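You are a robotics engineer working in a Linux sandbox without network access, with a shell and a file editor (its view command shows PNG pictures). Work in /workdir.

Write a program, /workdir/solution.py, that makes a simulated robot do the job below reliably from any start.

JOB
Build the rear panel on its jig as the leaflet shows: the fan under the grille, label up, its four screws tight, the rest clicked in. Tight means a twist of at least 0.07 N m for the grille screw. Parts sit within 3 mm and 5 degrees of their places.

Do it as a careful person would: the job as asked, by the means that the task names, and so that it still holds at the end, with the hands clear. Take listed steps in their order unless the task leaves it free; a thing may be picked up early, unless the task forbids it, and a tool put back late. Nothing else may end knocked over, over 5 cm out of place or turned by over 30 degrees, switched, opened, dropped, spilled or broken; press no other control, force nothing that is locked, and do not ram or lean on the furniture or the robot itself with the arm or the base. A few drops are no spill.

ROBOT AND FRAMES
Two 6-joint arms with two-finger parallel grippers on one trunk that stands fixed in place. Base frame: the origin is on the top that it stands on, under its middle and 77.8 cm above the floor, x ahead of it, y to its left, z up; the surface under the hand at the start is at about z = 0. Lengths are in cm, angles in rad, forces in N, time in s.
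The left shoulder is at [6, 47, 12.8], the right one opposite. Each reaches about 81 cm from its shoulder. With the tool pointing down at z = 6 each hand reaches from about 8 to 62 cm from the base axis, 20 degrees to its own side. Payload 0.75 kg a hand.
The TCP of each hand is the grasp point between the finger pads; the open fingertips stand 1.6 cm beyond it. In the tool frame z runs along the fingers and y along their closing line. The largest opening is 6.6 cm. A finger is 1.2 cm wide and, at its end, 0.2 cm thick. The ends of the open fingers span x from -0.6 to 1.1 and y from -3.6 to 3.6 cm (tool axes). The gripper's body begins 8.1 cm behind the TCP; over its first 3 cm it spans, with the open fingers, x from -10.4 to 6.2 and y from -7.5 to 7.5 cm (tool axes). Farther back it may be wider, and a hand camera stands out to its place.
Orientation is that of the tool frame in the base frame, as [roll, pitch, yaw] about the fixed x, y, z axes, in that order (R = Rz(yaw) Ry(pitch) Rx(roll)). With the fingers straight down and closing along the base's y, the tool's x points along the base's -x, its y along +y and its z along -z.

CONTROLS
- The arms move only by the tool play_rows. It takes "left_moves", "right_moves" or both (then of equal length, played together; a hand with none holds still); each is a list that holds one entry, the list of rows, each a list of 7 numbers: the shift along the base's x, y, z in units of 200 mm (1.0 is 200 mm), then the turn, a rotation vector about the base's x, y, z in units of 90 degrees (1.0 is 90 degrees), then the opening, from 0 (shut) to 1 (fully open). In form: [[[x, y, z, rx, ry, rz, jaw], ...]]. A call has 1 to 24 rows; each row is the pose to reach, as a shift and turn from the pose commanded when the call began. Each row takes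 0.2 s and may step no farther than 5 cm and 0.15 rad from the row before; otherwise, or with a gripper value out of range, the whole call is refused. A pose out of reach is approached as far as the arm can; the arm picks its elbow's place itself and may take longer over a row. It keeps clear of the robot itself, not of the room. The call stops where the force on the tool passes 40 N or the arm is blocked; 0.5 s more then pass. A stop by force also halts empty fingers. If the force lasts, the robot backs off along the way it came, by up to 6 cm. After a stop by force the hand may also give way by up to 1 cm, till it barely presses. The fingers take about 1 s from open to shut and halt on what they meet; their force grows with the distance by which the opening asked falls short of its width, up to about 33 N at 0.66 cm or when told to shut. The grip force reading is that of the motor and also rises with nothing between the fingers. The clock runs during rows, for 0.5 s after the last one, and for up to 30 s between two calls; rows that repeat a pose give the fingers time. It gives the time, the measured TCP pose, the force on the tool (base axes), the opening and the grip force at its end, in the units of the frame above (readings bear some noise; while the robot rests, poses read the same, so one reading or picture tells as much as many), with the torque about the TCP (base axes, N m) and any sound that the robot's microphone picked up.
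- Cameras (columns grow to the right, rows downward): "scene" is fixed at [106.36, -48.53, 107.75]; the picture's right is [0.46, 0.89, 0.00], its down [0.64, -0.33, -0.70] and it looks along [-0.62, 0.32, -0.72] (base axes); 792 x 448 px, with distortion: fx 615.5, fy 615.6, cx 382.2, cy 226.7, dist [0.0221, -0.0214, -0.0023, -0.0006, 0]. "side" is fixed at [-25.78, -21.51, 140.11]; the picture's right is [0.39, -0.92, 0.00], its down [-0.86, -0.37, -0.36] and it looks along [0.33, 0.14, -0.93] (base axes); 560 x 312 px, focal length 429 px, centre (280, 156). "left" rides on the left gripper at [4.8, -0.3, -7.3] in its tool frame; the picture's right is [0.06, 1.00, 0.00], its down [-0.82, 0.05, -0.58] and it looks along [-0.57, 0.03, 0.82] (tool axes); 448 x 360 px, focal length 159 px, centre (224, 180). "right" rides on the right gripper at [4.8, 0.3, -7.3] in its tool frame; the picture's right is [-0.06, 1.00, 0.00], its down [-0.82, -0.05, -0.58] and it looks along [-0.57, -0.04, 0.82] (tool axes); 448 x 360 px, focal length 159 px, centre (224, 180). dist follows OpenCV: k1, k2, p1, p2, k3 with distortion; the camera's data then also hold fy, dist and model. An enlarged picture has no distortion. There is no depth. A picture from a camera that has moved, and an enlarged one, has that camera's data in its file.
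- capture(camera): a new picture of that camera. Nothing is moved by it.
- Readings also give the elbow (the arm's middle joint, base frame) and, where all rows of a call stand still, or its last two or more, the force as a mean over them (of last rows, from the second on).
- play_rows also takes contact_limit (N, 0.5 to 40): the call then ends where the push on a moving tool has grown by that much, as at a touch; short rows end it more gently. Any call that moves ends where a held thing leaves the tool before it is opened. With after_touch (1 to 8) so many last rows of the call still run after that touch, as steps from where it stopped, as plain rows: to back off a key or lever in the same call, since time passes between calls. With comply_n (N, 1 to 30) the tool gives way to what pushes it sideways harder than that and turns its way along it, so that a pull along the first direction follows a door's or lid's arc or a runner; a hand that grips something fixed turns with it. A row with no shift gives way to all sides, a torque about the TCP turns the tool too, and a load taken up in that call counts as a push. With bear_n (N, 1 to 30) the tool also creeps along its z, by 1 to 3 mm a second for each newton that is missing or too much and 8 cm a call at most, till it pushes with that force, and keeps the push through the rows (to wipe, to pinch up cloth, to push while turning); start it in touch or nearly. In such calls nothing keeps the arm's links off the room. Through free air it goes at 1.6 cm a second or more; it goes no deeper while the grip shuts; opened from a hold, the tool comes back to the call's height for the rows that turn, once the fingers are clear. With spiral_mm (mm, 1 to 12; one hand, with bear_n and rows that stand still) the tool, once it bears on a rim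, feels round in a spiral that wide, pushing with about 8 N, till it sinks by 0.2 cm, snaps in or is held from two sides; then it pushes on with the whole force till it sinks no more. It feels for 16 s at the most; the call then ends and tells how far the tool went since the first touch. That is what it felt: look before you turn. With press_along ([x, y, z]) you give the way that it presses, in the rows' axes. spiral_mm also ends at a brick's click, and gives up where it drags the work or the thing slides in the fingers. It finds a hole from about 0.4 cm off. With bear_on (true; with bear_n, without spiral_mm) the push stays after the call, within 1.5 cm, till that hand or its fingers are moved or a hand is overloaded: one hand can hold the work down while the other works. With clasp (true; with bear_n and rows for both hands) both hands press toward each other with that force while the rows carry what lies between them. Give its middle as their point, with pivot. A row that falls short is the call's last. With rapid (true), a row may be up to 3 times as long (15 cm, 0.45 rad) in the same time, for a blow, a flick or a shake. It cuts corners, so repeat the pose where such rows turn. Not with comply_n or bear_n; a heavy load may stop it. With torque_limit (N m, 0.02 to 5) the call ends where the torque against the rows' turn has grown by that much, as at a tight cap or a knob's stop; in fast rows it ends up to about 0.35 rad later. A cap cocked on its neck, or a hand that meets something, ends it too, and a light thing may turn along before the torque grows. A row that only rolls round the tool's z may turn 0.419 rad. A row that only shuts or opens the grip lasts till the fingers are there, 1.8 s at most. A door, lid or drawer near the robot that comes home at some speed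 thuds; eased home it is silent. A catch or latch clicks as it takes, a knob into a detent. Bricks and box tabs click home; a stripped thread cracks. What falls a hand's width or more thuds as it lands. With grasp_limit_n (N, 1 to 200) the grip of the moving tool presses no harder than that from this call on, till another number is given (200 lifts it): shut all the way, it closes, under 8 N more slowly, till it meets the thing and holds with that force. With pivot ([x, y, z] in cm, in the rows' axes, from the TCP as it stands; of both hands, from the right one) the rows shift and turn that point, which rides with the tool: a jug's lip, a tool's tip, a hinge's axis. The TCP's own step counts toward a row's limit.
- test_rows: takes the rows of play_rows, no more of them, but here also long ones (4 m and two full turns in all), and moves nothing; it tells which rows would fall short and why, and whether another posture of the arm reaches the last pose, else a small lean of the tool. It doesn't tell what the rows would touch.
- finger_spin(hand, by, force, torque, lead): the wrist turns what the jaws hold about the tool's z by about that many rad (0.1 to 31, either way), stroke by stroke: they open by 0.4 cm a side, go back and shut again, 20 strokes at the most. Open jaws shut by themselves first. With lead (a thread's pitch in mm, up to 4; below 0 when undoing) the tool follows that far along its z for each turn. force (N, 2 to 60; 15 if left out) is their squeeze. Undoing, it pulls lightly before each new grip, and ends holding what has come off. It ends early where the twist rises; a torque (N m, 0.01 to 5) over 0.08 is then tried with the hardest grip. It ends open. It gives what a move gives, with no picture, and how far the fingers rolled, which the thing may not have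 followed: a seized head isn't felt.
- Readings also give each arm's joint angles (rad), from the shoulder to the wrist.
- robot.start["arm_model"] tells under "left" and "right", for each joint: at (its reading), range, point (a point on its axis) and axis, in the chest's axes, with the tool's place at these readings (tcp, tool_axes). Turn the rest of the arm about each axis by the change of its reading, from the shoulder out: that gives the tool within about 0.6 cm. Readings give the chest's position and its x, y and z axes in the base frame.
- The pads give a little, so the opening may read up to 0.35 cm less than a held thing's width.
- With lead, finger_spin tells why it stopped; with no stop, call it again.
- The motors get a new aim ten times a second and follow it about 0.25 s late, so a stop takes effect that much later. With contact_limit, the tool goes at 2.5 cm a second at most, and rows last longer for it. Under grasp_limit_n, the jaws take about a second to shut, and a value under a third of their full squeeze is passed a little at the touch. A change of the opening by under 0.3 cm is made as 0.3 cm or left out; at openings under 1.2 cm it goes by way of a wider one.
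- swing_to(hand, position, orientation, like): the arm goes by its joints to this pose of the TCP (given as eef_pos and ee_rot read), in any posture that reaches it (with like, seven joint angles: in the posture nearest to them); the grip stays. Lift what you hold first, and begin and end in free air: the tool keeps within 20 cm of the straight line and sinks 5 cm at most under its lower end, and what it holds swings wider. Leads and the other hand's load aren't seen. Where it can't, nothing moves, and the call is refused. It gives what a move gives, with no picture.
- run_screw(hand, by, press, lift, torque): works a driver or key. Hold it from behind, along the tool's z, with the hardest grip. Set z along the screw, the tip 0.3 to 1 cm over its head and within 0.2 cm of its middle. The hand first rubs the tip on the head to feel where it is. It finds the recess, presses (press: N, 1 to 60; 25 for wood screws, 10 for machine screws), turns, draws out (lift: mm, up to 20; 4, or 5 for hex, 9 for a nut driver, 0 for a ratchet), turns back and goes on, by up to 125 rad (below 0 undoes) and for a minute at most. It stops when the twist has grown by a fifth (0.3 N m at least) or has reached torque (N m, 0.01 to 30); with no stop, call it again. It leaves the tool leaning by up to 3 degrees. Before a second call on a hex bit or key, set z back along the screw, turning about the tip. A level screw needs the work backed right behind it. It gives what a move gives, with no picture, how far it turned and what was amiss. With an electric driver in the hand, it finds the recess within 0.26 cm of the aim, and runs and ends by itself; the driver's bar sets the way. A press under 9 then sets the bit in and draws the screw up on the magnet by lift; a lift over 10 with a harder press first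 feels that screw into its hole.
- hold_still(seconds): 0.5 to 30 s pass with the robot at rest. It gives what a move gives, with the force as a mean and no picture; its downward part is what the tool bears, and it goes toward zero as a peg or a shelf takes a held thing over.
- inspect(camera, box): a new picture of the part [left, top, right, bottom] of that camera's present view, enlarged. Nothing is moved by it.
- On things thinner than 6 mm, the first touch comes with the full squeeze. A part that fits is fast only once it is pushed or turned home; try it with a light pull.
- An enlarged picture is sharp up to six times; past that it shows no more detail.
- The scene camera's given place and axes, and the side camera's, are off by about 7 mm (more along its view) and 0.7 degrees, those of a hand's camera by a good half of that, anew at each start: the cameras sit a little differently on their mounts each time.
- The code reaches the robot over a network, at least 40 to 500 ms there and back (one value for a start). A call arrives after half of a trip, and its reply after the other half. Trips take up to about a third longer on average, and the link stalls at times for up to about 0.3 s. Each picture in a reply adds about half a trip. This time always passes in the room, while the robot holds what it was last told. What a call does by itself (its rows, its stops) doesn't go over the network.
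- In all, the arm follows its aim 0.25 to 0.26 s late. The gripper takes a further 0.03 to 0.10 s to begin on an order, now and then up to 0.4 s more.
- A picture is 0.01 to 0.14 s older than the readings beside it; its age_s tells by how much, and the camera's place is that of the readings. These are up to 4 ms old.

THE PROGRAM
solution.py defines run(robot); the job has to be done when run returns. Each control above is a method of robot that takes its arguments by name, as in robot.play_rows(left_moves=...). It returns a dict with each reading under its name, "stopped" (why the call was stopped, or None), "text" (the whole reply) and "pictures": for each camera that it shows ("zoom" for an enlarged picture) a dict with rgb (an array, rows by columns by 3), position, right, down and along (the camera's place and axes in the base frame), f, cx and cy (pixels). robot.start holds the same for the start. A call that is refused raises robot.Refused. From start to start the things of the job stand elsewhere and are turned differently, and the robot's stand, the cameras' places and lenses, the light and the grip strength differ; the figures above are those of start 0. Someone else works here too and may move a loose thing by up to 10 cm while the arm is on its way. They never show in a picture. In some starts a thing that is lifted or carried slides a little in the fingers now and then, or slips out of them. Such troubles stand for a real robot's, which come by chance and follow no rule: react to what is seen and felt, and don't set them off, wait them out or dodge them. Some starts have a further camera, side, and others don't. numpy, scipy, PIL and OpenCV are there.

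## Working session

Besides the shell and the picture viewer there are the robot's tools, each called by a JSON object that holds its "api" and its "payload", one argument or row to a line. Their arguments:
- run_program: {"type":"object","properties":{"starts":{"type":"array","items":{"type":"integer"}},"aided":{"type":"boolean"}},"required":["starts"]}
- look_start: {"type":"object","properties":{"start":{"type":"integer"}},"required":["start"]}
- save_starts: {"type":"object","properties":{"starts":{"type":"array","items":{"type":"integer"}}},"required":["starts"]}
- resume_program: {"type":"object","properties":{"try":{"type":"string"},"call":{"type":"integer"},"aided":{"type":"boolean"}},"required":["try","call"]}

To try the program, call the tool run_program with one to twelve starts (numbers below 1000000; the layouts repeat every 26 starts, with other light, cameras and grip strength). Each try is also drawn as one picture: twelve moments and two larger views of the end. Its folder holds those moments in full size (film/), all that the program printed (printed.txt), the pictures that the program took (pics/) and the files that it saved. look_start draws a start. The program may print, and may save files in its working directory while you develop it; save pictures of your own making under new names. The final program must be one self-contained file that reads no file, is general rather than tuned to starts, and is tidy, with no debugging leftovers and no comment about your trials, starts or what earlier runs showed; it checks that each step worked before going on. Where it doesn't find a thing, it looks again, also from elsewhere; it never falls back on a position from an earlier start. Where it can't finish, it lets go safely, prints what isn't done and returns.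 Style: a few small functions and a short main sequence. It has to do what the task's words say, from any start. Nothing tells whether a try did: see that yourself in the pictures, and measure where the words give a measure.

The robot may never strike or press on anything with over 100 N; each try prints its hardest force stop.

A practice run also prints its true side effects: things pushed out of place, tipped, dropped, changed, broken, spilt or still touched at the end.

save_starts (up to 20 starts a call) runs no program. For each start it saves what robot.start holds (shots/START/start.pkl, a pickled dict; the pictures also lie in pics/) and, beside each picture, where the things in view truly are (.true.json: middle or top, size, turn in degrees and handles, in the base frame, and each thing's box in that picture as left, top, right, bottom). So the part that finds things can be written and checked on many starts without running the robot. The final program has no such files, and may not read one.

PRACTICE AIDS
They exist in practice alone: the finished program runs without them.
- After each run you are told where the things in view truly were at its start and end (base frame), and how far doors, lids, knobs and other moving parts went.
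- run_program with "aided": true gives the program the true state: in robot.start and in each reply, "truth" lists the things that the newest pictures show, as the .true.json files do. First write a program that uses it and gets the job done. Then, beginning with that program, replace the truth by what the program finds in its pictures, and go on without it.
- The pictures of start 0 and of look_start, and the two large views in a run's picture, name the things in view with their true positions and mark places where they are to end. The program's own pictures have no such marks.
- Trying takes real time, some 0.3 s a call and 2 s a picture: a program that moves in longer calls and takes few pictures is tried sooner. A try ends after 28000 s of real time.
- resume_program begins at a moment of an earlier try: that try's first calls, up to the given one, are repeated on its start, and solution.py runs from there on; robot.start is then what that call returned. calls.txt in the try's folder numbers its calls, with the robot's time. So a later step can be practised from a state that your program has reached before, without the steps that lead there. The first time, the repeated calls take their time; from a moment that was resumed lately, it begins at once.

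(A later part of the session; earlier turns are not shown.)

```bash
cd /workdir && cat src/h_find.py src/g_kinds.py
```

```text
# ---------------------------------------------------------------- finding the parts

ON_BENCH = (0.2, 0.2, 0.08, 0.01, 0.01, 0.07)        # how far a guess at a lying part may be off
CELL = 0.25
SURVEY = [(x, y) for y in (52, 32, 12, -8, -28, -44) for x in (4, 22, 40, 56)[::1 if y in (52, 12, -28) else -1]
          if np.hypot(x - 6, abs(y) - 47) > 12 and (x < 50 or y > 20)]


def cells(*ranges):
    return np.stack(np.meshgrid(*(np.arange(low, high, CELL) for low, high in ranges), 0, indexing='ij'), -1)[:, :, 0]


BENCH = cells((-4, 74), (-56, 66))


def ground(things, points):
    """The height of what a part at these points lies on: the bench or the jig's plate."""
    jig = next(thing for thing in things if thing.shape is JIG)
    return 1.0 * (abs(apply(inv(jig.T), points)[..., :2]) < (18.1, 6.3)).all(-1)


def open_pixels(view, things, margin):
    """Where neither the fingers nor known things are in the picture."""
    covers = [(shape.solids, T) for shape, T in view.blockers[:1]] + [(thing.cover, thing.T) for thing in things]
    return 1 - cv2.dilate(np.max([view.silhouette(*cover) for cover in covers], 0), np.ones((margin, margin)))


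def chart(views, things):
    """For each cell of the bench: how surely something unknown lies there, and whether it was seen."""
    points = BENCH + (0.4 + ground(things, BENCH))[..., None] * Z
    found, seen = np.zeros((2,) + BENCH.shape[:2])
    for view in views:
        u, v = np.moveaxis(view.project(points).astype(np.float32), -1, 0)
        free, far = open_pixels(view, things, 5), norm(points - view.T[:3, 3], axis=2)
        weight = (far < 2 * view.T[2, 3]) / far ** 4
        found += weight * cv2.remap(free & view.foreign(), u, v, cv2.INTER_NEAREST)
        seen += weight * cv2.remap(free, u, v, cv2.INTER_NEAREST)
    return found / (seen + 1e-8), seen > 0


def footprint(views, things, length, width, turn=16):
    """The pose of the rectangle, lying roughly along y, whose outline shows best on the bench."""
    found, seen = chart(views, things)
    filled, matches = (np.where(found > 0.85, 1, -1) * seen).astype(np.float32), []
    for yaw in range(-90 - turn, turn - 89, 2):
        outside = (abs(apply(spin(Z, -yaw), cells(*[(-24, 24.1)] * 2))[..., :2]) - (length / 2, width / 2)).max(-1)
        outline = -np.sign(outside) * (abs(outside) < 0.8)
        match = cv2.filter2D(filled, -1, outline / abs(outline).sum(), borderType=cv2.BORDER_CONSTANT)
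        matches.append((match.max(), pose(BENCH.reshape(-1, 3)[match.argmax()]) @ spin(Z, yaw)))
    match, T = max(matches, key=lambda pair: pair[0])
    return T if match > 0.25 else None


def blobs(views, things):
    """The middle and size of each unknown thing on the bench, the plainest first."""
    found = cv2.GaussianBlur(chart(views, things)[0], (0, 0), 1)
    count, labels = cv2.connectedComponents((found > 0.3).astype(np.uint8))
    seen = [(BENCH[labels == i], found[labels == i].max()) for i in range(1, count)]
    seen.sort(key=lambda blob: (-np.digitize(blob[1], (0.45, 0.62)), heading(blob[0].mean(0)) * -1))
    sizes = [norm(np.ptp(points, axis=0)) for points, _ in seen]
    return [(points.mean(0), size) for (points, _), size in zip(seen, sizes) if 0.3 < size < 22][:30]


def patches(view, free):
    """The filled outlines of the unknown things that lie wholly in the picture."""
    mask = cv2.morphologyEx(free & view.foreign(), cv2.MORPH_CLOSE, np.ones((5, 5)))
    mask = cv2.morphologyEx(mask, cv2.MORPH_OPEN, np.ones((3, 3)))
    for outline in cv2.findContours(mask, cv2.RETR_EXTERNAL, cv2.CHAIN_APPROX_SIMPLE)[0]:
        if cv2.contourArea(outline) > 900 and outline.min() > 0 and (outline < np.array(mask.shape[::-1]) - 1).all():
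            yield cv2.drawContours(np.zeros_like(mask), [outline], -1, 1, -1) & free


def centre(mask):
    moments = cv2.moments(mask, True)
    return np.array([moments['m10'], moments['m01']]) / max(moments['m00'], 1)


def outline_of(view, kind, T):
    """A part's silhouette. The rim of a lying screw mirrors the bench, so that is left out."""
    slim = 0.82 if kind is SCREWS and T[2, 2] > -0.9 else 1
    return view.silhouette([solid * (slim, slim, 1) for solid in kind.shape.solids], T)


def overlap(view, patch, free, kind, T):
    """How well the part's silhouette covers the patch, once it is shifted on its level onto it."""
    height = apply(T, kind.shape.middle)[2]
    for _ in range(3):
        drawn = outline_of(view, kind, T) & free
        shift = np.diff(view.on_level([centre(drawn), centre(patch)], height), axis=0)[0]
        T = pose(shift * drawn.any()) @ T
    return cv2.countNonZero(drawn & patch) / max(cv2.countNonZero(drawn | patch), 1), T


def refine(view, patch, free, kind, T):
    """A better pose, and how sure it is: for a screw by its outline, for the others by their edges too."""
    if kind is SCREWS:
        tries = [overlap(view, patch, free, kind, nudge(T, np.r_[[0] * 5, turn])) for turn in np.linspace(-0.1, 0.1, 7)]
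        return *max(tries, key=lambda pair: pair[0]), kind
    fit = seek(view, kind.shape, T, ON_BENCH)
    return (overlap(view, patch, free, kind, fit.T)[0] + fit.share) / 2, fit.T, kind


def identify(view, patch, free, kinds, things):
    """How sure, at what pose and of which kind the part is that explains a patch best."""
    height = ground(things, view.on_level(centre(patch), 1.4))
    spot, guesses, tried = pose((*view.on_level(centre(patch), height + 0.8)[:2], height)), [], []
    for kind in kinds:
        for rest in kind.rests:
            drawn = outline_of(view, kind, spot @ rest)
            if max(0.4 * patch.sum(), 0.6 * drawn.sum()) < (drawn & free).sum() < 2.5 * patch.sum():
                guesses += [(*overlap(view, patch, free, kind, spot @ spin(Z, yaw) @ rest), kind) for yaw in range(0, 360, 10)]
    guesses.sort(key=lambda guess: -guess[0])
    for cover, T, kind in guesses:
        alike = [norm(between(T @ twin, other)[3:]) < 0.6 for k, other in tried if k is kind for twin in kind.twins]
        if cover > max(guesses[0][0] - 0.15, 0.5) and len(tried) < 10 and not any(alike):
            tried.append((kind, T))
    return max([(0, None, None)] + [refine(view, patch, free, kind, T) for kind, T in tried], key=lambda result: result[0])


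def facing(view, kind, T):
    """Of the turns that leave a part's outline as it is, the one that its print shows."""
    if kind.print is None:
        return T
    points, tone, step = kind.print
    return max((T @ spin(Z, turn) for turn in range(0, 360, step)),
               key=lambda turned: tone * view.colours(view.project(apply(turned, points))[None]).mean())


def look_at(arms, point, distance, slant, size=None):
    """A view of a point from about that slant, by the arm that is handier; None if neither gets there."""
    ways = np.array(list(product(range(0, 360, 30), (0, 15, 30, 45))))
    poses = [sight(point, *way, distance) for way in ways]
    costs = abs(ways[:, 1] - slant) / 10 + CHANCE.uniform(0, slant / 15, len(ways))
    for arm in sorted(arms, key=lambda arm: arm.sign * point[1] + 8 * arm.parked):
        view = view_from(arm, poses, None if size is None else point, size, costs)
        if view:
            return view
    return None


def tour(arms, spots, distance, slant):
    return list(filter(None, (look_at(arms, np.r_[spot[:2], 0], distance, slant) for spot in spots)))


def missing(things, kinds=KINDS):
    return [kind for kind in kinds if len(parts(things, kind)) < len(kind.seats)]


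def find_panel(arms, things, guess, slant):
    view = guess is not None and look_at(arms, guess[:3, 3], 28, slant)
    if view:
        view.blockers += [(thing.shape, thing.T) for thing in things if thing.cover]
        fits = [seek(view, PANEL, guess @ spin(Z, flip), (0.5, 0.5, 0.05, 0.005, 0.005, 0.03)) for flip in (0, 180)]
        best = max(fits, key=lambda fit: fit.share)
        if best.share > 0.55:
            things.append(Part(PANELS, best.T))


def examine(arms, things, point, size, slant):
    """Takes a close look at a spot, and notes the parts that it knows there."""
    view = look_at(arms, point + (0.5 + ground(things, point)) * Z, max(size + 8, 18), slant, size + 3.5)
    free = view and open_pixels(view, things, 9)
    for patch in patches(view, free) if view else []:
        sure, T, kind = identify(view, patch, free, [kind for kind in KINDS if kind is not PANELS], things)
        if sure > (0.65 if kind is SCREWS else 0.73) and kind in missing(things):
            if not (at_home(things, PANELS) and ground(things, T[:3, 3])):
                things.append(Part(kind, facing(view, kind, T)))


def find_parts(arms, things, views, slant, kinds=KINDS):
    if missing(things, [PANELS]):
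        find_panel(arms, things, footprint(views, things, 33, 10, 44), slant)
    for point, size in blobs(views, things):
        known = any(thing.shape.distance(apply(inv(thing.T), point + 0.5 * Z)) < 0.3 for thing in things if isinstance(thing, Part))
        if missing(things, kinds) and not known:
            examine(arms, things, point, size, slant)


def rummage(arms, things, kind, last, slant):
    """Looks by its edges for a part that has fallen from its last pose onto the jig or the mounted panel."""
    middle, covered = apply(last, kind.shape.middle), at_home(things, PANELS)
    view = look_at(arms, np.r_[middle[:2], PANEL_LEVEL], kind.shape.radius + 15, slant, 2 * kind.shape.radius + 9)
    fits = []
    for _ in range(200 if view else 0):
        spot = (*CHANCE.normal(middle[:2], 1.5), PANEL_LEVEL + SHEET if covered else CHANCE.uniform(1, 4))
        yaw = CHANCE.normal(heading(last[:3, 0]), 15 if len(kind.rests) == 1 else 180)
        guess = pose(spot) @ spin(Z, yaw) @ kind.rests[CHANCE.integers(len(kind.rests))]
        fit = seek(view, kind.shape, guess, (0.4, 0.4, 0.1 if covered else 0.4, 0.05, 0.05, 0.15))
        if all(norm((fit.T - part.T)[:2, 3]) > 0.8 for part in parts(things, kind)):
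            fits.append(fit)
    best = max(fits, key=lambda fit: fit.share, default=None)
    if best and best.share > 0.6:
        things.append(Part(kind, facing(view, kind, best.T)))


def search(arms, things, last, kinds=KINDS):
    """Looks for missing parts: near the pose where one was last, then farther round it, then from elsewhere."""
    near, jig = last[:3, 3], next(thing for thing in things if thing.shape is JIG)
    for reach, distance, slant in ((0, 28, 0), (24, 24, 15), (100, 30, 0), (100, 22, 30)):
        if missing(things, kinds):
            spots = [near] + [spot for spot in SURVEY if norm(spot - near[:2]) < reach]
            find_parts(arms, things, tour(arms, spots, distance, slant), slant, kinds)
        if len(kinds) == 1 and missing(things, kinds) and JIG.distance(apply(inv(jig.T), near)) < 12:
            rummage(arms, things, kinds[0], last, slant)


def survey(arms, things, jig, unknown):
    """Finds the leaflet, the drivers' stand, the screw rest and all the parts."""
    views = tour(arms, SURVEY, 32, 0)
    charted = [*things, Thing(JIG, jig.T)]
    for shape, length, width, zone in ((LEAFLET, 42.5, 19, unknown[0]), (PANEL, 33, 10, None),
                                       (DRIVER_STAND, 20, 8, unknown[1]), (SCREW_REST, 11, 3, None)):
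        T = footprint(views, charted, length, width)
        if T is not None:
            charted.append(Thing(shape, T))
            things[:] = [thing for thing in things if thing is not zone] + charted[-1:] * (shape is not PANEL)
    find_parts(arms, things, views, 0)
    search(arms, things, jig.T)
    things.remove(unknown[2])


# ---------------------------------------------------------------- the parts and how they are held

ROUND, TUMBLING, ACROSS = range(0, 360, 20), range(-180, 180, 6), spin(Z, 90)


def pinch(height, width, turn=pose(), y=0, depth=0.5):
    """Where the fingers may close on a part: a frame whose y is their closing line, the width, and how deep."""
    return pose((0, y, height)) @ turn, width, depth


def landed(shape, T):
    """That pose, shifted so that the shape touches the bench with its middle over the origin."""
    return pose(-apply(T, shape.middle) * (1, 1, 0) - apply(T, shape.points)[:, 2].min() * Z) @ T


class Kind:
    """A sort of part.

    seats are its places in the frame of the mounted panel; so far above them is its entry. It looks
    the same when turned by its twins. It lies on the bench in one of its rests, and may also be let go
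    in its drops. grips are tool poses in its frame: at each pinch, at each of the leans.
    It is fitted by the first pinches, at leans within a range. A print (points, 1 for light or
    -1 for dark, step) shows how it is turned.
    """

    def __init__(self, name, shape, seats, entry, pinches, twins=(0, 180), rests=(pose(),), drops=(),
                 leans=range(-60, 61, 10), fitting=(2, -20, 20), print_=None):
        self.name, self.shape, self.seats, self.entry, self.print = name, shape, seats, entry, print_
        self.twins = np.array([spin(Z, angle) for angle in twins])
        self.rests, self.drops = [landed(shape, T) for T in rests], [landed(shape, T) for T in drops]
        low, high = shape.points.min(0), shape.points.max(0)
        grid = np.array(list(product(*(np.linspace(a, b, 2 + int((b - a) / 2.5)) for a, b in zip(low, high)))))
        self.skin = grid if len(grid) > 8 else shape.points[ConvexHull(shape.points).vertices]
        count, least, most = fitting
        self.grips, self.widths, self.fitting = map(np.array, zip(*(
            (frame @ spin(Z, flip) @ spin(Y, lean) @ DOWN @ pose(depth * Z - TIP), width,
             0.12 * abs(lean - (least + most) / 2) if i < count and least <= lean <= most else np.inf)
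            for (i, (frame, width, depth)), flip, lean in product(enumerate(pinches), (0, 180), leans))))


def dots(spots, length, width, z):
    return np.array([(x + a * length, y + b * width, z) for x, y in spots for a in (-0.5, 0, 0.5) for b in (-0.5, 0, 0.5)])


FANS = Kind('fan', FAN, [pose((FAN_X, 0, -2.5))], 1.2, [pinch(1.9, 6), pinch(1.9, 6, ACROSS)], (0,), fitting=(2, -30, 30),
            print_=(dots([(-0.73, 0.39), (0.73, 0.39)], 0.06, 0.18, 2.52), -1, 90))
PANELS = Kind('panel', PANEL, [pose()], 0.9, [pinch(0.95, 0.15, y=y) for y in (-4.925, 4.925)], (0,))
SCREWS = Kind('screw', SCREW, [pose((x, y, -0.35)) for x, y in SCREW_HOLES], 0.55,
              [pinch(1.13, 0.85, depth=0.28), pinch(0.3, 0.4, depth=0.45), pinch(0.72, 1.4, spin(Y, -75) @ ACROSS, depth=0.2)],
              ROUND, [spin(Y, 75), spin(Y, 180)], [spin(Y, 110)], TUMBLING, (1, -42, -24))
ROCKERS = Kind('rocker', ROCKER, [pose((-14, 2.1, SHEET - 1.3))], 1.3,
               [pinch(*way, depth=0.3) for way in ((1.95, 1.1), (1.45, 2.19, ACROSS), (1.45, 1.55), (1, 2, spin(X, 90)))],
               (0,), [pose(), spin(X, 82), spin(X, -82)], (), TUMBLING, (1, -12, 12))
INLETS = Kind('inlet', INLET, [pose((-14, -2, SHEET - 1.8))], 1.8, [pinch(2.4, 2.4), pinch(2.4, 3.1, ACROSS)], (0,),
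              print_=(dots([(-0.7, -0.2), (0, 0.2), (0.7, -0.2)], 0.15, 0.2, 2.3), 1, 180))
PORT_BLANKS = Kind('port blank', PORT_BLANK, [pose((2.2, -2.1, SHEET - 0.58))], 0.58, [pinch(1.5, 0.56)])
GROMMETS = Kind('grommet', GROMMET, [pose((x, 2.4, SHEET - 0.7)) for x in (0, 4.4)], 0.7, [pinch(1.3, 2.3)], ROUND)
SLOT_BLANKS = Kind('slot blank', SLOT_BLANK, [pose((x, 0, SHEET - 0.58)) @ spin(Z, 90) for x in SLOT_XS], 0.58, [pinch(1.5, 0.47)])
KINDS = FANS, PANELS, SCREWS, ROCKERS, INLETS, PORT_BLANKS, GROMMETS, SLOT_BLANKS        # in the leaflet's order


class Part(Thing):
    def __init__(self, kind, T):
        super().__init__(kind.shape, T)
        self.kind, self.home, self.tight, self.turned = kind, False, False, 0

    def middle(self):
        return apply(self.T, self.shape.middle)


def at_home(things, kind):
    return [part for part in parts(things, kind) if part.home]


def parts(things, kind):
    return [thing for thing in things if isinstance(thing, Part) and thing.kind is kind]
```

```bash
cd /workdir && cat src/b_vision.py; cat w/t31.py
```

```text
# ---------------------------------------------------------------- shapes and pictures

NEAREST = 2.0                                        # nothing nearer to a camera is drawn


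def rect(length, width, z, x=0, y=0):
    return np.array([[x + a * length / 2, y + b * width / 2, z] for a, b in ((-1, -1), (1, -1), (1, 1), (-1, 1))])


def ring(diameter, z, x=0, y=0, corners=20):
    a = np.arange(corners) * 2 * np.pi / corners + 0.01
    return np.c_[x + diameter / 2 * np.cos(a), y + diameter / 2 * np.sin(a), np.full(corners, z)]


def box(length, width, low, high, x=0, y=0):
    return np.vstack([rect(length, width, low, x, y), rect(length, width, high, x, y)])


def rounded(length, width, radius, low, high):
    return np.vstack([box(length - 2 * radius * (1 - np.cos(a)), width - 2 * radius * (1 - np.sin(a)), low, high)
                      for a in np.radians([0, 30, 60, 90])])


def plug(length, width, low, high, chamfer):
    return np.vstack([rect(length - 2 * chamfer, width - 2 * chamfer, low), box(length, width, low + chamfer, high)])


def lathe(*rings):
    return np.vstack([ring(diameter, z) for diameter, z in rings])


class Shape:
    """Convex solids, marks (anticlockwise outlines on upward faces), and sheets with holes.

    A sheet is a box with the outlines of the holes through it; it hides nothing.
    """

    def __init__(self, solids, marks=(), sheet=None, holes=()):
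        self.solids = list(solids) + ([] if sheet is None else [sheet])
        self.points, self.opaque = np.vstack(self.solids), len(solids)
        self.faces, edges = [], []
        for solid in self.solids:
            hull = ConvexHull(solid)
            self.faces.append(np.unique(hull.equations.round(5), axis=0))
            for (i, corner), j in np.ndenumerate(hull.neighbors):
                a, b = hull.equations[[i, j], :3]
                if j > i and a @ b < 0.9999:
                    edges.append((*solid[np.delete(hull.simplices[i], corner)], a, b, a @ b < 0.8))
        rims = [(mark, Z, True) for mark in marks] + [(hole, Z, False) for hole in holes]
        rims += [(hole * (1, 1, 0), -Z, False) for hole in holes]
        for rim, face, sharp in rims:
            for a, b in zip(rim, np.roll(rim, -1, 0)):
                edges.append((a, b, face, np.cross(Z, b - a), sharp))
        self.starts, self.ends, *self.sides, self.sharp = map(np.array, zip(*edges))
        self.middle = (self.points.min(0) + self.points.max(0)) / 2
        self.radius = norm(self.points - self.middle, axis=1).max()

    def distance(self, points):
        return np.min([(points @ faces[:, :3].T + faces[:, 3]).max(-1) for faces in self.faces], 0)

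    def hides(self, eye, points, margin=-0.01):
        hidden = np.zeros(len(points), bool)
        for faces in self.faces[:self.opaque]:
            a, b = points @ faces[:, :3].T + faces[:, 3] - margin, faces[:, :3] @ eye + faces[:, 3] - margin
            cut = a / (a - b + 1e-12)
            enter, leave = np.where((a > 0) & (b <= 0), cut, 0), np.where((a <= 0) & (b > 0), cut, 1)
            hidden |= (enter.max(1) < leave.min(1)) & ~((a > 0) & (b > 0)).any(1)
        return hidden

    def visible_edges(self, view, T, spacing=4):
        """Points every few pixels along the outlines and creases in view, and their directions."""
        eye = apply(inv(T), view.T[:3, 3])
        start, run = self.starts, self.ends - self.starts
        sight = eye - start - run / 2
        facing = ((np.array(self.sides) * sight).sum(-1) > 0).sum(0)
        count = norm(np.cross(run, sight), axis=1) / (sight ** 2).sum(1) * view.f / spacing
        count = np.minimum(count, 600) * ((facing == 1) | (facing == 2) & self.sharp)
        ends = np.r_[0, np.cumsum(count)]
        marks = np.arange(0.5, ends[-1])
        edge = np.searchsorted(ends, marks) - 1
        points = start[edge] + run[edge] * ((marks - ends[edge]) / count[edge])[:, None]
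        keep = np.flatnonzero(view.sees(apply(T, points)))
        keep = keep[~self.hides(eye, points[keep])]
        return points[keep], run[edge[keep]]


class View:
    """A picture, its camera's pose, the (shape, pose) pairs that block its sight, and the ball that is heeded in it."""

    def __init__(self, picture, T, blockers=()):
        self.rgb, self.f, self.T, self.blockers = picture['rgb'], picture['f'], T, list(blockers)
        self.centre, self.scope = np.array([picture['cx'], picture['cy']]) - 0.5, (0, np.inf)
        self.smooth, self.edges = cv2.GaussianBlur(self.rgb.astype(np.float32), (0, 0), 0.8), None

    def project(self, points):
        local = apply(inv(self.T), points)
        return local[..., :2] / np.maximum(local[..., 2:], 1e-3) * self.f + self.centre

    def on_level(self, pixels, z):
        rays = np.insert((np.asarray(pixels, float) - self.centre) / self.f, 2, 1, -1) @ self.T[:3, :3].T
        return self.T[:3, 3] + rays * (z - self.T[2, 3]) / np.minimum(rays[..., 2:], -1e-3)

    def sees(self, points):
        pixels = self.project(points)
        seen = (pixels > 3).all(1) & (pixels < np.array(self.rgb.shape[1::-1]) - 4).all(1)
        seen &= norm(points - self.scope[0], axis=1) < self.scope[1]
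        for shape, T in self.blockers:
            seen[seen] = ~shape.hides(apply(inv(T), self.T[:3, 3]), apply(inv(T), points[seen]), 0.07)
        return seen

    def silhouette(self, solids, T):
        mask = np.zeros(self.rgb.shape[:2], np.uint8)
        for solid in solids:
            corners = apply(inv(self.T) @ T, solid)
            front, back = corners[corners[:, 2] > NEAREST], corners[corners[:, 2] <= NEAREST, None]
            cuts = front + (back - front) * (front[:, 2:] - NEAREST) / (front[:, 2:] - back[..., 2:])
            if len(front):
                pixels = self.project(apply(self.T, np.vstack([front, *cuts])))
                cv2.fillConvexPoly(mask, cv2.convexHull((pixels * 16).astype(np.int32)), 1, shift=4)
        return mask

    def foreign(self):
        """The pixels that show neither the green bench nor the blue plate of the jig."""
        red, green, blue = np.moveaxis(self.smooth, -1, 0)
        tint, light = (green - red) / (green + red + 20), np.maximum(green, blue)
        ground = tint > max(np.percentile(tint, 85), 0.18) - 0.095
        return ~ground | (light < 0.35 * np.median(np.r_[light[ground], 0]))

    def colours(self, pixels):
        u, v = np.moveaxis(pixels.astype(np.float32), -1, 0)
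        return cv2.remap(self.smooth, u, v, cv2.INTER_CUBIC, borderMode=cv2.BORDER_REPLICATE)

    def edginess(self, pixels, along):
        """How clearly an edge runs near each pixel in the direction given for it, from 0 to 1."""
        if self.edges is None:
            down, right = np.gradient(self.smooth, axis=(0, 1))
            slopes = [norm(down * np.cos(a) - right * np.sin(a), axis=2) for a in np.arange(8) * np.pi / 8]
            clear = np.clip((2 * np.array(slopes) - np.roll(slopes, 4, 0) - 3) / 10, 0, 1)
            self.edges = np.array([cv2.GaussianBlur(cv2.dilate(e, np.ones((3, 3))), (0, 0), 2) for e in clear])
        u, v = np.moveaxis(np.clip(pixels, 0, np.array(self.rgb.shape[1::-1]) - 1).round().astype(int), -1, 0)
        return self.edges[(np.arctan2(along[:, 1], along[:, 0]) * 8 / np.pi).round().astype(int) % 8, v, u]

    def find_edges(self, points, directions, reach):
        """Looks across each model edge for the picture's edge: its pixel, normal and weight."""
        pixels = self.project(points)
        along = self.project(points + 1e-3 * directions) - pixels
        along /= norm(along, axis=1)[:, None] + 1e-12
        across = along[:, ::-1] * (1, -1)
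        steps = np.arange(-reach - 1.5, reach + 1.6, 0.5)
        lines = pixels[:, None] + steps[:, None] * across[:, None]
        profile = sum(self.colours(lines + side * along[:, None]) for side in (-1.3, 0, 1.3)) / 3
        slope = norm(profile[:, 2:] - profile[:, :-2], axis=2)
        left, mid, right, steps = slope[:, :-2], slope[:, 1:-1], slope[:, 2:], steps[2:-2]
        merit = ((mid > left) & (mid >= right)) * np.sqrt(mid) * np.exp(-0.7 * (steps / reach) ** 2)
        best = np.arange(len(points)), merit.argmax(1)
        weight = np.clip((mid[best] - 3) / 10, 0, 1) * (merit[best] > 0)
        peak = 0.25 * (left - right)[best] / np.minimum((left - 2 * mid + right)[best], -1e-6)
        return pixels + (steps[best[1]] + np.clip(peak, -0.5, 0.5))[:, None] * across, across, weight

    def slopes(self, points, across, origin):
        """How far the points move across their edges, in pixels, for a nudge about origin."""
        local = apply(inv(self.T), points)
        pull = np.c_[across, -(across * local[:, :2]).sum(1) / local[:, 2]] * self.f / local[:, 2:]
        pull = pull @ self.T[:3, :3].T
        return np.c_[pull, np.cross(points - origin, pull)]


class Fit:
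    """The pose of a shape, refined till its edges lie on those in the view.

    spread is how far the guess may be off, as a nudge of the frame axes. share is the part of the shape's
    edges that was found, crosswise that of the edges across its length, snug the part that fits closely, and
    weight what the view tells of the pose. strain counts against a pose that is far from the guess.
    """

    def __init__(self, view, shape, guess, spread, reaches, axes=None, start=None):
        prior = inv(nudges(guess, spread, axes))
        prior, self.weight = prior.T @ prior, np.zeros((6, 6))
        self.share = self.crosswise = self.snug = 0.0
        self.T = guess if start is None else start
        for reach in reaches:
            points, directions = shape.visible_edges(view, self.T)
            if not len(points):
                break
            pixels, across, found = view.find_edges(apply(self.T, points), directions @ self.T[:3, :3].T, reach)
            for _ in range(3):
                miss = ((pixels - view.project(apply(self.T, points))) * across).sum(1)
                slopes = view.slopes(apply(self.T, points), across, self.T[:3, 3])
                weighted = slopes.T * found / (1 + (3 * miss / reach) ** 2) / 4
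                self.weight, self.share = weighted @ slopes, np.mean(found * (abs(miss) < 1.5))
                self.crosswise = np.average(found * (abs(miss) < 1.5), weights=1.01 - (directions[:, 0] / norm(directions, axis=1)) ** 2)
                self.snug = np.mean(found / (1 + (miss / 0.6) ** 2))
                pull = weighted @ miss - prior @ between(guess, self.T)
                self.T = nudge(self.T, np.linalg.solve(self.weight + prior, pull))
        self.strain = 0.006 * between(guess, self.T) @ prior @ between(guess, self.T)


def nudges(T, spread, axes):
    """As columns, the nudges of T that come of nudging the frame axes by each part of the spread."""
    axes = pose(T[:3, 3]) if axes is None else axes
    R = axes[:3, :3]
    return np.block([[R, np.cross(R.T, T[:3, 3] - axes[:3, 3]).T], [0 * R, R]]) * spread


def seek(view, shape, guess, spread, axes=None):
    """The best fit from the likeliest of many poses scattered round the guess."""
    points, directions = shape.visible_edges(view, guess, 7)
    steps = np.random.default_rng(0).normal(size=(1500, 6)) @ nudges(guess, spread, axes).T
    if len(points):
        points, directions = apply(guess, points), directions @ guess[:3, :3].T
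        moved = points + steps[:, None, :3] + np.cross(steps[:, None, 3:], points - guess[:3, 3])
        along = view.project(points + 1e-3 * directions) - view.project(points)
        steps = steps[np.argsort(-view.edginess(view.project(moved), along).mean(1))]
    starts = [guess] + [nudge(guess, step) for step in steps[:4]]
    fits = [Fit(view, shape, guess, spread, (7, 5, 3, 3), axes, start) for start in starts]
    return max(fits + [Fit(view, shape, guess, spread, (3, 3), axes)], key=lambda fit: fit.share - fit.strain)
exec(open('/workdir/w/t11.py').read())
import re
def rum(view, kind, last, covered, n=300):
    middle = apply(last, kind.shape.middle); fits = []
    for _ in range(n):
        tilt = CHANCE.normal(0, 0.04 if covered else 0.2, 3) * (1, 1, 0)
        turn = pose(turn=tilt) @ spin(Z, CHANCE.normal(heading(last[:3, 0]), 10 if len(kind.rests) == 1 else 180)) @ kind.rests[CHANCE.integers(len(kind.rests))]
        level = PANEL_LEVEL + SHEET - max(CHANCE.normal(0, kind.entry), 0) if covered else CHANCE.uniform(0, 3.5)
        guess = pose((*CHANCE.normal(middle[:2], 1.5), level)) @ landed(kind.shape, turn)
        fits.append(seek(view, kind.shape, guess, (0.4, 0.4, 0.1 if covered else 0.4, 0.07, 0.07, 0.1)))
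    fits.sort(key=lambda f: -f.share)
    again = [seek(view, kind.shape, f.T, (0.4, 0.4, 0.1 if covered else 0.4, 0.1, 0.1, 0.1)) for f in fits[:15]]
    return sorted(fits + again, key=lambda f: -f.share)
ims = []
for run, name in (('27', 'fan'), ('33', 'fan'), ('34', 'fan'), ('30', 'fan'), ('31', 'slot blank'), ('30', 'panel')):
    d = '/workdir/runs/076_start' + run; V = pickle.load(open(d + '/views.pkl', 'rb')); kind = BY_NAME[name]
    calls = [int(m[1]) for m in re.finditer(r'\[(\d+)\] RUMMAGE ' + name, open(d + '/dev.txt').read())] or [807]
    v = [v for v in V if v['call'] <= calls[0]][-1]; view = mk(v)
    t = min([t for t in v['truth'] if NAMES.get(t['name']) == name and 'yaw' in t], key=lambda t: norm(np.array(t['centre']) - (26, 0, 4)))
    last = pose(np.array(t['centre']) + (.8, .5, 1)) @ spin(Z, -90 + 90 * (kind is SLOT_BLANKS))
    if kind is SLOT_BLANKS: view.blockers += [(COVER, p.T) for p in at_home(load('076_start' + run, 'end')[1], PANELS)]
    t0 = time.time(); fits = rum(view, kind, last, kind is SLOT_BLANKS); f = fits[0]
    _print(run, name, t['centre'], t['yaw'], t['tilt'], '->', apply(f.T, kind.shape.middle), '%.0f %.0f' % (heading(f.T[:3, 0]), np.degrees(np.arccos(f.T[2, 2]))), np.array([g.share for g in fits[:40:4]]), '%.0f s' % (time.time() - t0))
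    ims.append(overlay(view, [(kind.shape, f.T)]))
show(tile(ims, 3))
```

```bash
cd /workdir && cat src/d_arm.py src/i_plan.py
```

```text
# ---------------------------------------------------------------- the room and the arms

USUAL_LAG = np.array([[-2, -32, -11, -3, -4, -3], [2, -2, 1, 3, 4, 3]]) / 1000   # of joints going down, going up
STIFFNESS = np.array([8, 25, 35, 2, 12, 1]) * 1000                               # of the joints, in N cm per rad
BERTH = 2.5                                          # the clearance kept on the way, where there is room
CHANCE = np.random.default_rng(0)


class Thing:
    """Something to keep clear of. In pictures it hides what its cover does."""

    def __init__(self, shape, T, cover=None):
        self.shape, self.T, self.cover = shape, T, shape.solids if cover is None else cover


def clearance(spheres, things):
    """The least gap between each set of spheres (..., n, 4) and the bench or the things."""
    centres, radii = spheres[..., :3], spheres[..., 3]
    gaps = centres[..., 2] - radii
    for thing in things:
        local = apply(inv(thing.T), centres)
        low, high = thing.shape.points.min(0), thing.shape.points.max(0)
        near = np.maximum(low - local, local - high).max(-1) - radii < np.minimum(gaps, BERTH + 0.5)
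        gaps[near] = np.minimum(gaps[near], thing.shape.distance(local[near]) - radii[near])
    return gaps.min(-1)


def hand_spheres(opening, spare):
    """Spheres that cover the hand, its bulky parts with some room to spare."""
    sections = [finger_section(opening, back) for back in (0, 0.35, 0.8, 1.4, 2.2, 3.2)]
    finger = np.vstack([*sections, *((s[:2] + s[2:]) / 2 for s in sections)])
    side = np.vstack([np.c_[finger, np.zeros(len(finger))],
                      *((x, opening / 2 + 1.6, z, 1.5 + spare / 2) for x in (-1.3, 1) for z in (-3.6, -6.2)),
                      *((x, y, z, radius + spare) for x, y, z, radius in (
                          (0, 5.2, -10.3, 3), (0, 2, -10.3, 3), (-7.6, 1.3, -11.5, 3), (4.8, 0.3, -8, 1.6)))])
    return np.vstack([side, side * (1, -1, 1, 1), (0, 0, -15, 3.5 + spare), (0, 0, -20, 4 + spare)])


class Arm:
    """One arm. Poses given to it are true ones; it allows for its calibration and its joints' friction."""

    def __init__(self, robot, side, things):
        self.robot, self.side, self.sign, self.things = robot, side, 1 if side == 'right' else -1, things
        self.errors = np.zeros(14)                   # joint zeros, sag of shoulder and elbow, camera mount
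        self.lag, self.jaw, self.other, self.parked, self.said = USUAL_LAG, OPEN, None, True, ''
        self.load = self.held = self.pinch = None    # the part in the hand, its pose in the tool, its width
        self.read(robot.start)
        self.aim = forward(self.q, self.sign)[0]
        self.mount = inv(self.aim) @ camera_pose(robot.start['pictures'][side])

    def read(self, reply):
        turn = Rotation.from_euler('xyz', reply[self.side + '_ee_rot']).as_rotvec()
        self.q = inverse(pose(reply[self.side + '_eef_pos'], turn), self.sign)
        self.opening, self.posture = reply[self.side + '_gripper_width'], list(reply[self.side + '_joint angles'])
        self.thrust, self.twist = reply[self.side + '_ft_force'][2], reply[self.side + '_moment'][2]
        self.said += reply['text']

    def bend(self, q, errors):
        fore = np.sin(q[..., 1] + q[..., 2])
        loads = np.stack([np.sin(q[..., 1] + 0.2) + 0.7 * fore - 1, fore - 0.8], -1)
        return errors[:6] + (loads * errors[6:8]) @ np.eye(6)[1:3]

    def tool(self, q=None, errors=None):
        q, errors = self.q if q is None else q, self.errors if errors is None else errors
        return forward(q + self.bend(q, errors), self.sign)[0]

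    def camera(self, q, errors):
        return self.tool(q, errors) @ nudge(self.mount, errors[8:])

    def joints(self, T):
        q = inverse(T, self.sign)
        return q - self.bend(q, self.errors)

    def gaps(self, q, opening, spare, skip=()):
        """The clearance of hand, forearm and load in each posture; -1 where it is out of reach."""
        outward = 6 * np.cos(q[..., 1]) + 30 * np.sin(q[..., 1]) + FOREARM * np.sin(q[..., 1] + q[..., 2])
        reachable = ((q > JOINT_LOW) & (q < JOINT_HIGH)).all(-1) & (outward > 5)
        gaps, q = np.full(reachable.shape, -1.0), q[reachable]
        T, elbow, wrist = forward(q + self.bend(q, self.errors), self.sign)
        hand = hand_spheres(opening, spare)
        if self.load and self.load not in skip:
            hand = np.vstack([hand, np.insert(apply(self.held, self.load.kind.skin), 3, 0, 1)])
        centres = [hand[:, :3] @ T[:, :3, :3].transpose(0, 2, 1) + T[:, None, :3, 3],
                   wrist[:, None] + np.linspace(0.2, 1, 5)[:, None] * (elbow - wrist)[:, None]]
        radii = np.r_[hand[:, 3], [3.5 + spare] * 5]
        spheres = np.insert(np.concatenate(centres, 1), 3, radii, 2)
        gaps[reachable] = clearance(spheres, [t for t in self.things if t is not self.load and t not in skip])
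        return gaps

    def steps(self, path, pace=1.0):
        """The path through these postures, cut into rows."""
        rows = []
        for a, b in zip(path, path[1:]):
            poses = forward(np.linspace(a, b, 9), self.sign)[0]
            size = max(max(norm(d[:3]) / 3.8, norm(d[3:]) / 0.11) for d in map(between, poses, poses[1:]))
            rows += list(np.linspace(a, b, 2 + int(8 * size / pace))[1:])
        return np.array(rows)

    def play(self, aims, **options):
        """Sends joint aims as rows. False where the arm did not go as told."""
        self.said = ''
        for first in range(0, len(aims), 24):
            poses = forward(np.array(aims[first:first + 24]), self.sign)[0]
            rows = [[*(between(self.aim, T) / np.repeat([20, np.pi / 2], 3)).tolist(), self.jaw / OPEN] for T in poses]
            reply = self.robot.play_rows(**{self.side + '_moves': [rows]}, **options)
            self.read(reply)
            now = forward(self.q, self.sign)[0]
            astray = norm(between(poses[-1], now) * np.repeat([1, 25], 3)) > 9
            halted = reply['stopped'] or astray or 'out of reach' in self.said or 'bear_n' in options
            self.aim = now if halted else poses[-1]
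            if halted:
                self.resync()
            if self.load:
                self.load.T = self.tool() @ self.held
                if self.opening < SHUT:
                    part, self.load = self.load, None
                    raise Lost(part)
            if halted:
                return False
        return True

    def resync(self):
        """Commands the arm afresh to stay where it is, so that the commanded pose is known."""
        aim = forward(self.q + self.lag.mean(0), self.sign)[0]
        orientation = Rotation.from_matrix(aim[:3, :3]).as_euler('xyz').tolist()
        with suppress(self.robot.Refused):
            self.read(self.robot.swing_to(hand=self.side, position=aim[:3, 3].tolist(), orientation=orientation, like=self.posture))
            self.aim = aim

    def follow(self, path, pace=1.0, learn=True, **options):
        """Goes through the postures, each joint led by its lag, and learns the lags from where it ends."""
        rows = self.steps([self.q, *path], pace)
        moves = np.diff(rows, axis=0, prepend=[self.q])
        ways = np.sign(moves) * (abs(moves) > 3e-4)
        aims = rows + self.lag.mean(0) + ways * np.diff(self.lag, axis=0) / 2
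        first = inverse(self.aim, self.sign)
        aims = self.steps([first, (first + aims[0]) / 2, *aims, aims[-1]], 1.25)
        far = abs(rows[-1] - self.q).max() > 0.15
        done = self.play(aims, **options)
        if done and learn:
            used = np.array([ways[-1] < 0, ways[-1] > 0])
            change = np.clip(rows[-1] - self.q, -0.015, 0.015) * (0.45 * used + (0.3 if far else 0.15) * used[::-1])
            self.lag = USUAL_LAG + np.clip(self.lag + change - USUAL_LAG, -0.025, 0.025)
        return done

    def slide(self, T, pace=0.5, **options):
        """Moves the tool in a straight line."""
        now = self.tool()
        step = between(now, T)
        shares = np.linspace(0, 1, 2 + int(norm(step[:3]) / 1.8))[1:]
        return self.follow(self.joints(np.array([nudge(now, step * share) for share in shares])), pace, **options)

    def settle(self, T, tolerance=0.05, point=TIP, height=1.0):
        """Corrects till that point of the tool is where T has it, stirring as few joints as will do.

        height is how much a miss upward or downward counts.
        """
        weights, free = np.array([1, 1, height, 6, 6, 6]), True
        for left in range(10, -1, -1):
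            now, *stirred = self.tool(self.q + 1e-3 * np.eye(7, 6, -1)) @ pose(point)
            miss = between(now, T @ pose(point)) * weights
            if not (left and free) or norm(miss[:3]) < tolerance and norm(miss[3:]) < 0.08:
                break
            slopes = 1e3 * np.array([between(now, other) * weights for other in stirred]).T
            choices = [slopes * used for used in product((0, 1), repeat=6) if any(used)]
            best = min(choices, key=lambda J: norm(J @ np.linalg.pinv(J) @ miss - miss) ** 2 + norm(0.0012 * J) ** 2)
            free = self.slide(T) if norm(miss) > 0.5 else self.follow([self.q + np.linalg.pinv(best) @ miss])
        if norm(miss) > 0.6:
            raise Trouble('the %s hand does not get to its place' % self.side)

    def alight(self, T, point, tolerance, beyond):
        """Settles just above T, then comes down, and so far beyond, by the shoulder alone, which keeps the course."""
        self.settle(self.tool(self.dipped(self.joints(T), -0.35)), tolerance, point, 0.4)
        self.follow([self.dipped(self.q, apply(self.tool() - T, point)[2] + beyond)], learn=False)
        short = apply(self.tool() - T, point)[2]
        if short > 0.1:
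            self.play([self.dipped(inverse(self.aim, self.sign), short)] * 3)

    def press(self, q, point, force):
        """Aims beyond this posture so far that, held there, that point of the tool presses straight down."""
        heights = (self.tool(q + 1e-3 * np.eye(7, 6, -1)) @ pose(point))[:, 2, 3]
        aim = q + self.lag.mean(0) - force * 1e3 * (heights[1:] - heights[0]) / STIFFNESS
        return self.play([*self.steps([inverse(self.aim, self.sign), aim], 0.15), aim])

    def relax(self):
        """Stops pressing."""
        self.play(self.steps([inverse(self.aim, self.sign), self.q + self.lag.mean(0)], 0.5))

    def dipped(self, q, depth):
        """The posture in which the shoulder alone has lowered the tool by depth."""
        return q + depth / norm((self.tool(q)[:3, 3] - shoulder(self.sign))[:2]) * np.eye(6)[1]

    def route(self, goal):
        """Postures by which the arm gets to goal, keeping clear of everything."""
        ends = np.clip([self.q, goal], JOINT_LOW + 1e-3, JOINT_HIGH - 1e-3)
        tools, room = self.tool(ends), self.gaps(ends, self.jaw, 0.5) - 0.3

        def clear(a, b):
            rows = self.steps([a, b], 0.5)
            away = norm((self.tool(rows)[:, None, :3, 3] - tools[:, :3, 3]) * (1, 1, 0.15), axis=2)
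            return (self.gaps(rows, self.jaw, 0.5) > np.minimum((room + 0.15 * away).min(1), BERTH)).all()

        vias = [ends[1], *(self.joints(raised(T, height)) for height in (5, 10, 16) for T in tools)]
        vias += list(np.tile(ends, (200, 1)) + CHANCE.normal((0, -0.25, 0, 0, 0, 0), (0.3, 0.3, 0.4, 0.4, 0.4, 0.9), (400, 6)))
        trees = [[ends[0]]], [[goal]]
        for via in vias:
            paths = [min(tree, key=lambda path: norm(path[-1] - via)) for tree in trees]
            free = [clear(path[-1], via) for path in paths]
            if all(free):
                return shortened([*paths[0], via, *paths[1][::-1]], clear)[1:]
            for tree, path in compress(zip(trees, paths), free):
                tree.append([*path, via])
        raise Trouble('no clear way for the %s arm' % self.side)

    def travel(self, T):
        if not self.other.parked:
            park(self.other)
        self.parked = False
        for _ in range(3):
            if self.follow(self.route(self.joints(T)), 0.7 if self.load else 1.0):
                return
        raise Trouble('the %s arm cannot get there' % self.side)

    def grip(self, opening, **options):
        self.jaw = min(opening, OPEN)
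        self.play([self.q + self.lag.mean(0)] * 3, **options)

    def look(self, point=None, size=None):
        """A view from the hand camera; with a point, enlarged to show so many cm round it."""
        if point is None:
            picture = self.robot.capture(camera=self.side)['pictures'][self.side]
        else:
            local = apply(inv(self.camera(self.q, self.errors)), point)
            half = np.array([224, 180]) * np.clip(size / 2 * 159 / 180 / local[2], 1 / 6, 1)
            middle = np.clip(local[:2] / local[2] * 159 + (224, 180), half, (448, 360) - half)
            frame = np.r_[middle - half, middle + half].round().astype(int).tolist()
            picture = self.robot.inspect(camera=self.side, box=frame)['pictures']['zoom']
        return View(picture, self.camera(self.q, self.errors), [(fingers(self.opening, 0, 5.9, 9), self.tool())])


def shortened(path, clear):
    """The path without the postures that it can do without."""
    if len(path) < 3:
        return path
    last = next((i for i in range(len(path) - 1, 1, -1) if clear(path[0], path[i])), 1)
    return [path[0], *shortened(path[last:], clear)]


def camera_pose(picture):
    axes = np.array([picture['right'], picture['down'], picture['along']]).T
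    return pose(picture['position'], Rotation.from_matrix(axes).as_rotvec())


def sight(point, bearing, slant, distance):
    """The tool pose from which the camera sees a point just clear of the fingertips.

    The line of sight has that bearing and slants so many degrees from the vertical.
    """
    line = pose(point) @ spin(Z, bearing) @ spin(Y, -slant) @ pose(distance * Z)
    return line @ spin(Y, 15) @ DOWN @ pose((-4.8, 0, 7.3))


def view_from(arm, poses, point=None, size=None, costs=0):
    """Looks at a point from the handiest of these poses; None if none is free."""
    q = arm.joints(np.array(poses))
    costs = np.where(arm.gaps(q, OPEN, 0.5) > 1.5, costs + 0.3 * abs(q - arm.q).max(1), np.inf)
    for best in np.argsort(costs)[:3]:
        try:
            if np.isfinite(costs[best]):
                arm.travel(poses[best])
                return arm.look(point, size)
        except Trouble:
            continue
    return None


def park(arm):
    arm.jaw = arm.jaw if arm.load else OPEN
    arm.travel(pose((28, -47 * arm.sign, 31)) @ DOWN)
    arm.resync()
    arm.parked = True


# ---------------------------------------------------------------- planning the moves

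HOVER, MOVE_COST = 3.0, 6


def bottom(T, points):
    """The height of the lowest of these points in each pose."""
    return (T[..., 2, :3] @ points.T).min(-1) + T[..., 2, 3]


def gape(width):
    return min(width + 1.1, OPEN)


def hold_costs(arm, part, places, grips, widths=None, need=0, itself=False):
    """For each place and grip: how awkward that hold is, and which twin of the place suits it best.

    Only where the grips' widths are given does the hand need so much room from other things, or the part itself too.
    """
    holds = part.kind.twins[:, None] @ grips
    up = np.einsum('pi,tgij->ptgj', places[:, 2, :3], holds[..., :3, :3])
    live = np.nonzero((up[..., 2] < -0.45) & (abs(up[..., 1]) < 0.3))
    tools = places[live[0]] @ holds[live[1:]]
    q = arm.joints(tools)
    over = bottom(tools, finger_section(0, 0)) - bottom(places, part.shape.points)[live[0]]
    cost = 1.7 * np.arccos(np.minimum(-tools[:, 2, 2], 1)) + 0.1 * abs(q[:, 5]) + 5 * np.maximum(0.1 - over, 0)
    cost += 4 * np.maximum(abs(q[:, 2] - 1.7) - 0.7, 0) + 4 * np.maximum(0.8 - q[:, 4], 0)
    cost[(over < -0.21) | ~((q > JOINT_LOW + (0, 0, 0.05, 0, 0.2, 0)) & (q < JOINT_HIGH - 0.05)).all(1)] = np.inf
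    tools[:, 2, 3] += np.maximum(0.4 - over, 0.25)
    for width in [] if widths is None else set(widths):
        for poses in (tools, raised(tools, HOVER), tools @ pose(-HOVER * Z)):
            check = np.flatnonzero(np.isfinite(cost) & (widths[live[2]] == width))
            room = arm.gaps(arm.joints(poses[check]), gape(width), 0.4, [] if itself else [part])
            cost[check] += np.where(room < need, np.inf, 15 * np.maximum(0.4 - room, 0))
    costs = np.full(up.shape[:3], np.inf)
    costs[live] = cost
    return costs.min(1), costs.argmin(1)


def stages(part, things, rests):
    """Poses to set the part down in, at a dozen spots spread over the bench that have room for it."""
    spots = np.array([(x, y, 0.0) for x in range(10, 47, 2) for y in range(-30, 31, 2)])
    room = np.min([t.shape.distance(apply(inv(t.T), spots + 0.4 * Z)) for t in things if t is not part], 0) - part.shape.radius
    merit, chosen = np.where(room > 2, 4 * np.minimum(room, 5) - abs(spots[:, 1]), -np.inf), []
    while len(chosen) < 12 and np.isfinite(merit.max()):
        chosen.append(spots[merit.argmax()])
        merit[norm(spots - chosen[-1], axis=1) < 7.5] = -np.inf
    return np.array([pose(spot) @ spin(Z, yaw) @ rest for spot in chosen for yaw in range(0, 360, 30) for rest in rests]).reshape(-1, 4, 4)


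def cheapest(costs, direct):
    """The places and holds by which a part gets from place 0 to place 1, given each hold's cost at each place."""
    value = np.where(np.arange(len(costs)) == 1, 0, np.inf)
    for _ in range(4):
        onward = (costs + value[:, None]).min(0)
        value[2:] = MOVE_COST + (costs[2:] + onward).min(1)
    way, holds = [0], []
    while way[-1] != 1:
        totals = costs[way[-1]] + costs + value[:, None]
        totals[1] += 0 if direct or len(way) > 1 else np.inf
        if not np.isfinite(totals.min()):
            return None, None
        place, hold = np.unravel_index(totals.argmin(), totals.shape)
        way, holds = way + [place], holds + [hold]
    return way, holds


def plan(arms, part, goal, direct, doubt):
    """The next move toward the goal: straight there, or to a spot from which that is easier.

    Gives the arm, its grip, the part's pose at both ends and whether that is the goal, or None if there is
    no way. With doubt, after a failure, it may choose otherwise than before.
    """
    kind = part.kind
    places = np.array([part.T, goal, *stages(part, arms[0].things, kind.rests + kind.drops)])
    costs, twins = np.concatenate([hold_costs(arm, part, places, kind.grips) for arm in arms], 2)
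    extra = CHANCE.uniform(0, 2 * doubt, costs.shape)
    extra[1] += np.tile(kind.fitting, 2)
    extra[2:] += (places[2:, 2, 2:3] < -0.1) * 3
    checked = set()
    while True:
        way, holds = cheapest(costs + extra, direct)
        if not way:
            return None
        if checked >= set(way):
            arm, grip = divmod(holds[0], len(kind.grips))
            ends = [places[place] @ kind.twins[int(twins[place, holds[0]])] for place in way[:2]]
            return arms[arm], grip, *ends, way[1] == 1
        for place in set(way) - checked:
            costs[place], twins[place] = np.concatenate([hold_costs(
                arm, part, places[[place]], kind.grips, kind.widths, 0.04 if place == 1 else 0.22) for arm in arms], 2)[:, 0]
        checked |= set(way)


def makeshift(arms, part):
    """For a hemmed-in part: the arm, grip and width of a skewed hold for which there is room."""
    kind = part.kind
    usual = CHANCE.integers(len(kind.grips), size=100000 // len(kind.twins))
    skews, skewed = CHANCE.uniform(-1, 1, (len(usual), 4)), np.tile(np.eye(4), (len(usual), 1, 1))
    skewed[:, :3, :3], skewed[:, 0, 3] = Rotation.from_rotvec(skews[:, :3] * (0.15, 0.1, 0.8)).as_matrix(), 0.25 * skews[:, 3]
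    grips, widths = kind.grips[usual] @ pose(TIP) @ skewed @ pose(-TIP), kind.widths[usual] + CHANCE.choice((-0.3, 0, 0.5), len(usual))
    costs, twins = np.stack([hold_costs(arm, part, part.T[None], grips, widths, 0, True) for arm in arms], 1)[:, :, 0]
    if not np.isfinite(costs).any():
        raise Trouble('the %s cannot be reached' % kind.name)
    arm, best = divmod((costs + norm(skews, axis=1)).argmin(), len(grips))
    part.T = part.T @ kind.twins[int(twins[arm, best])]
    return arms[arm], grips[best], widths[best]
```

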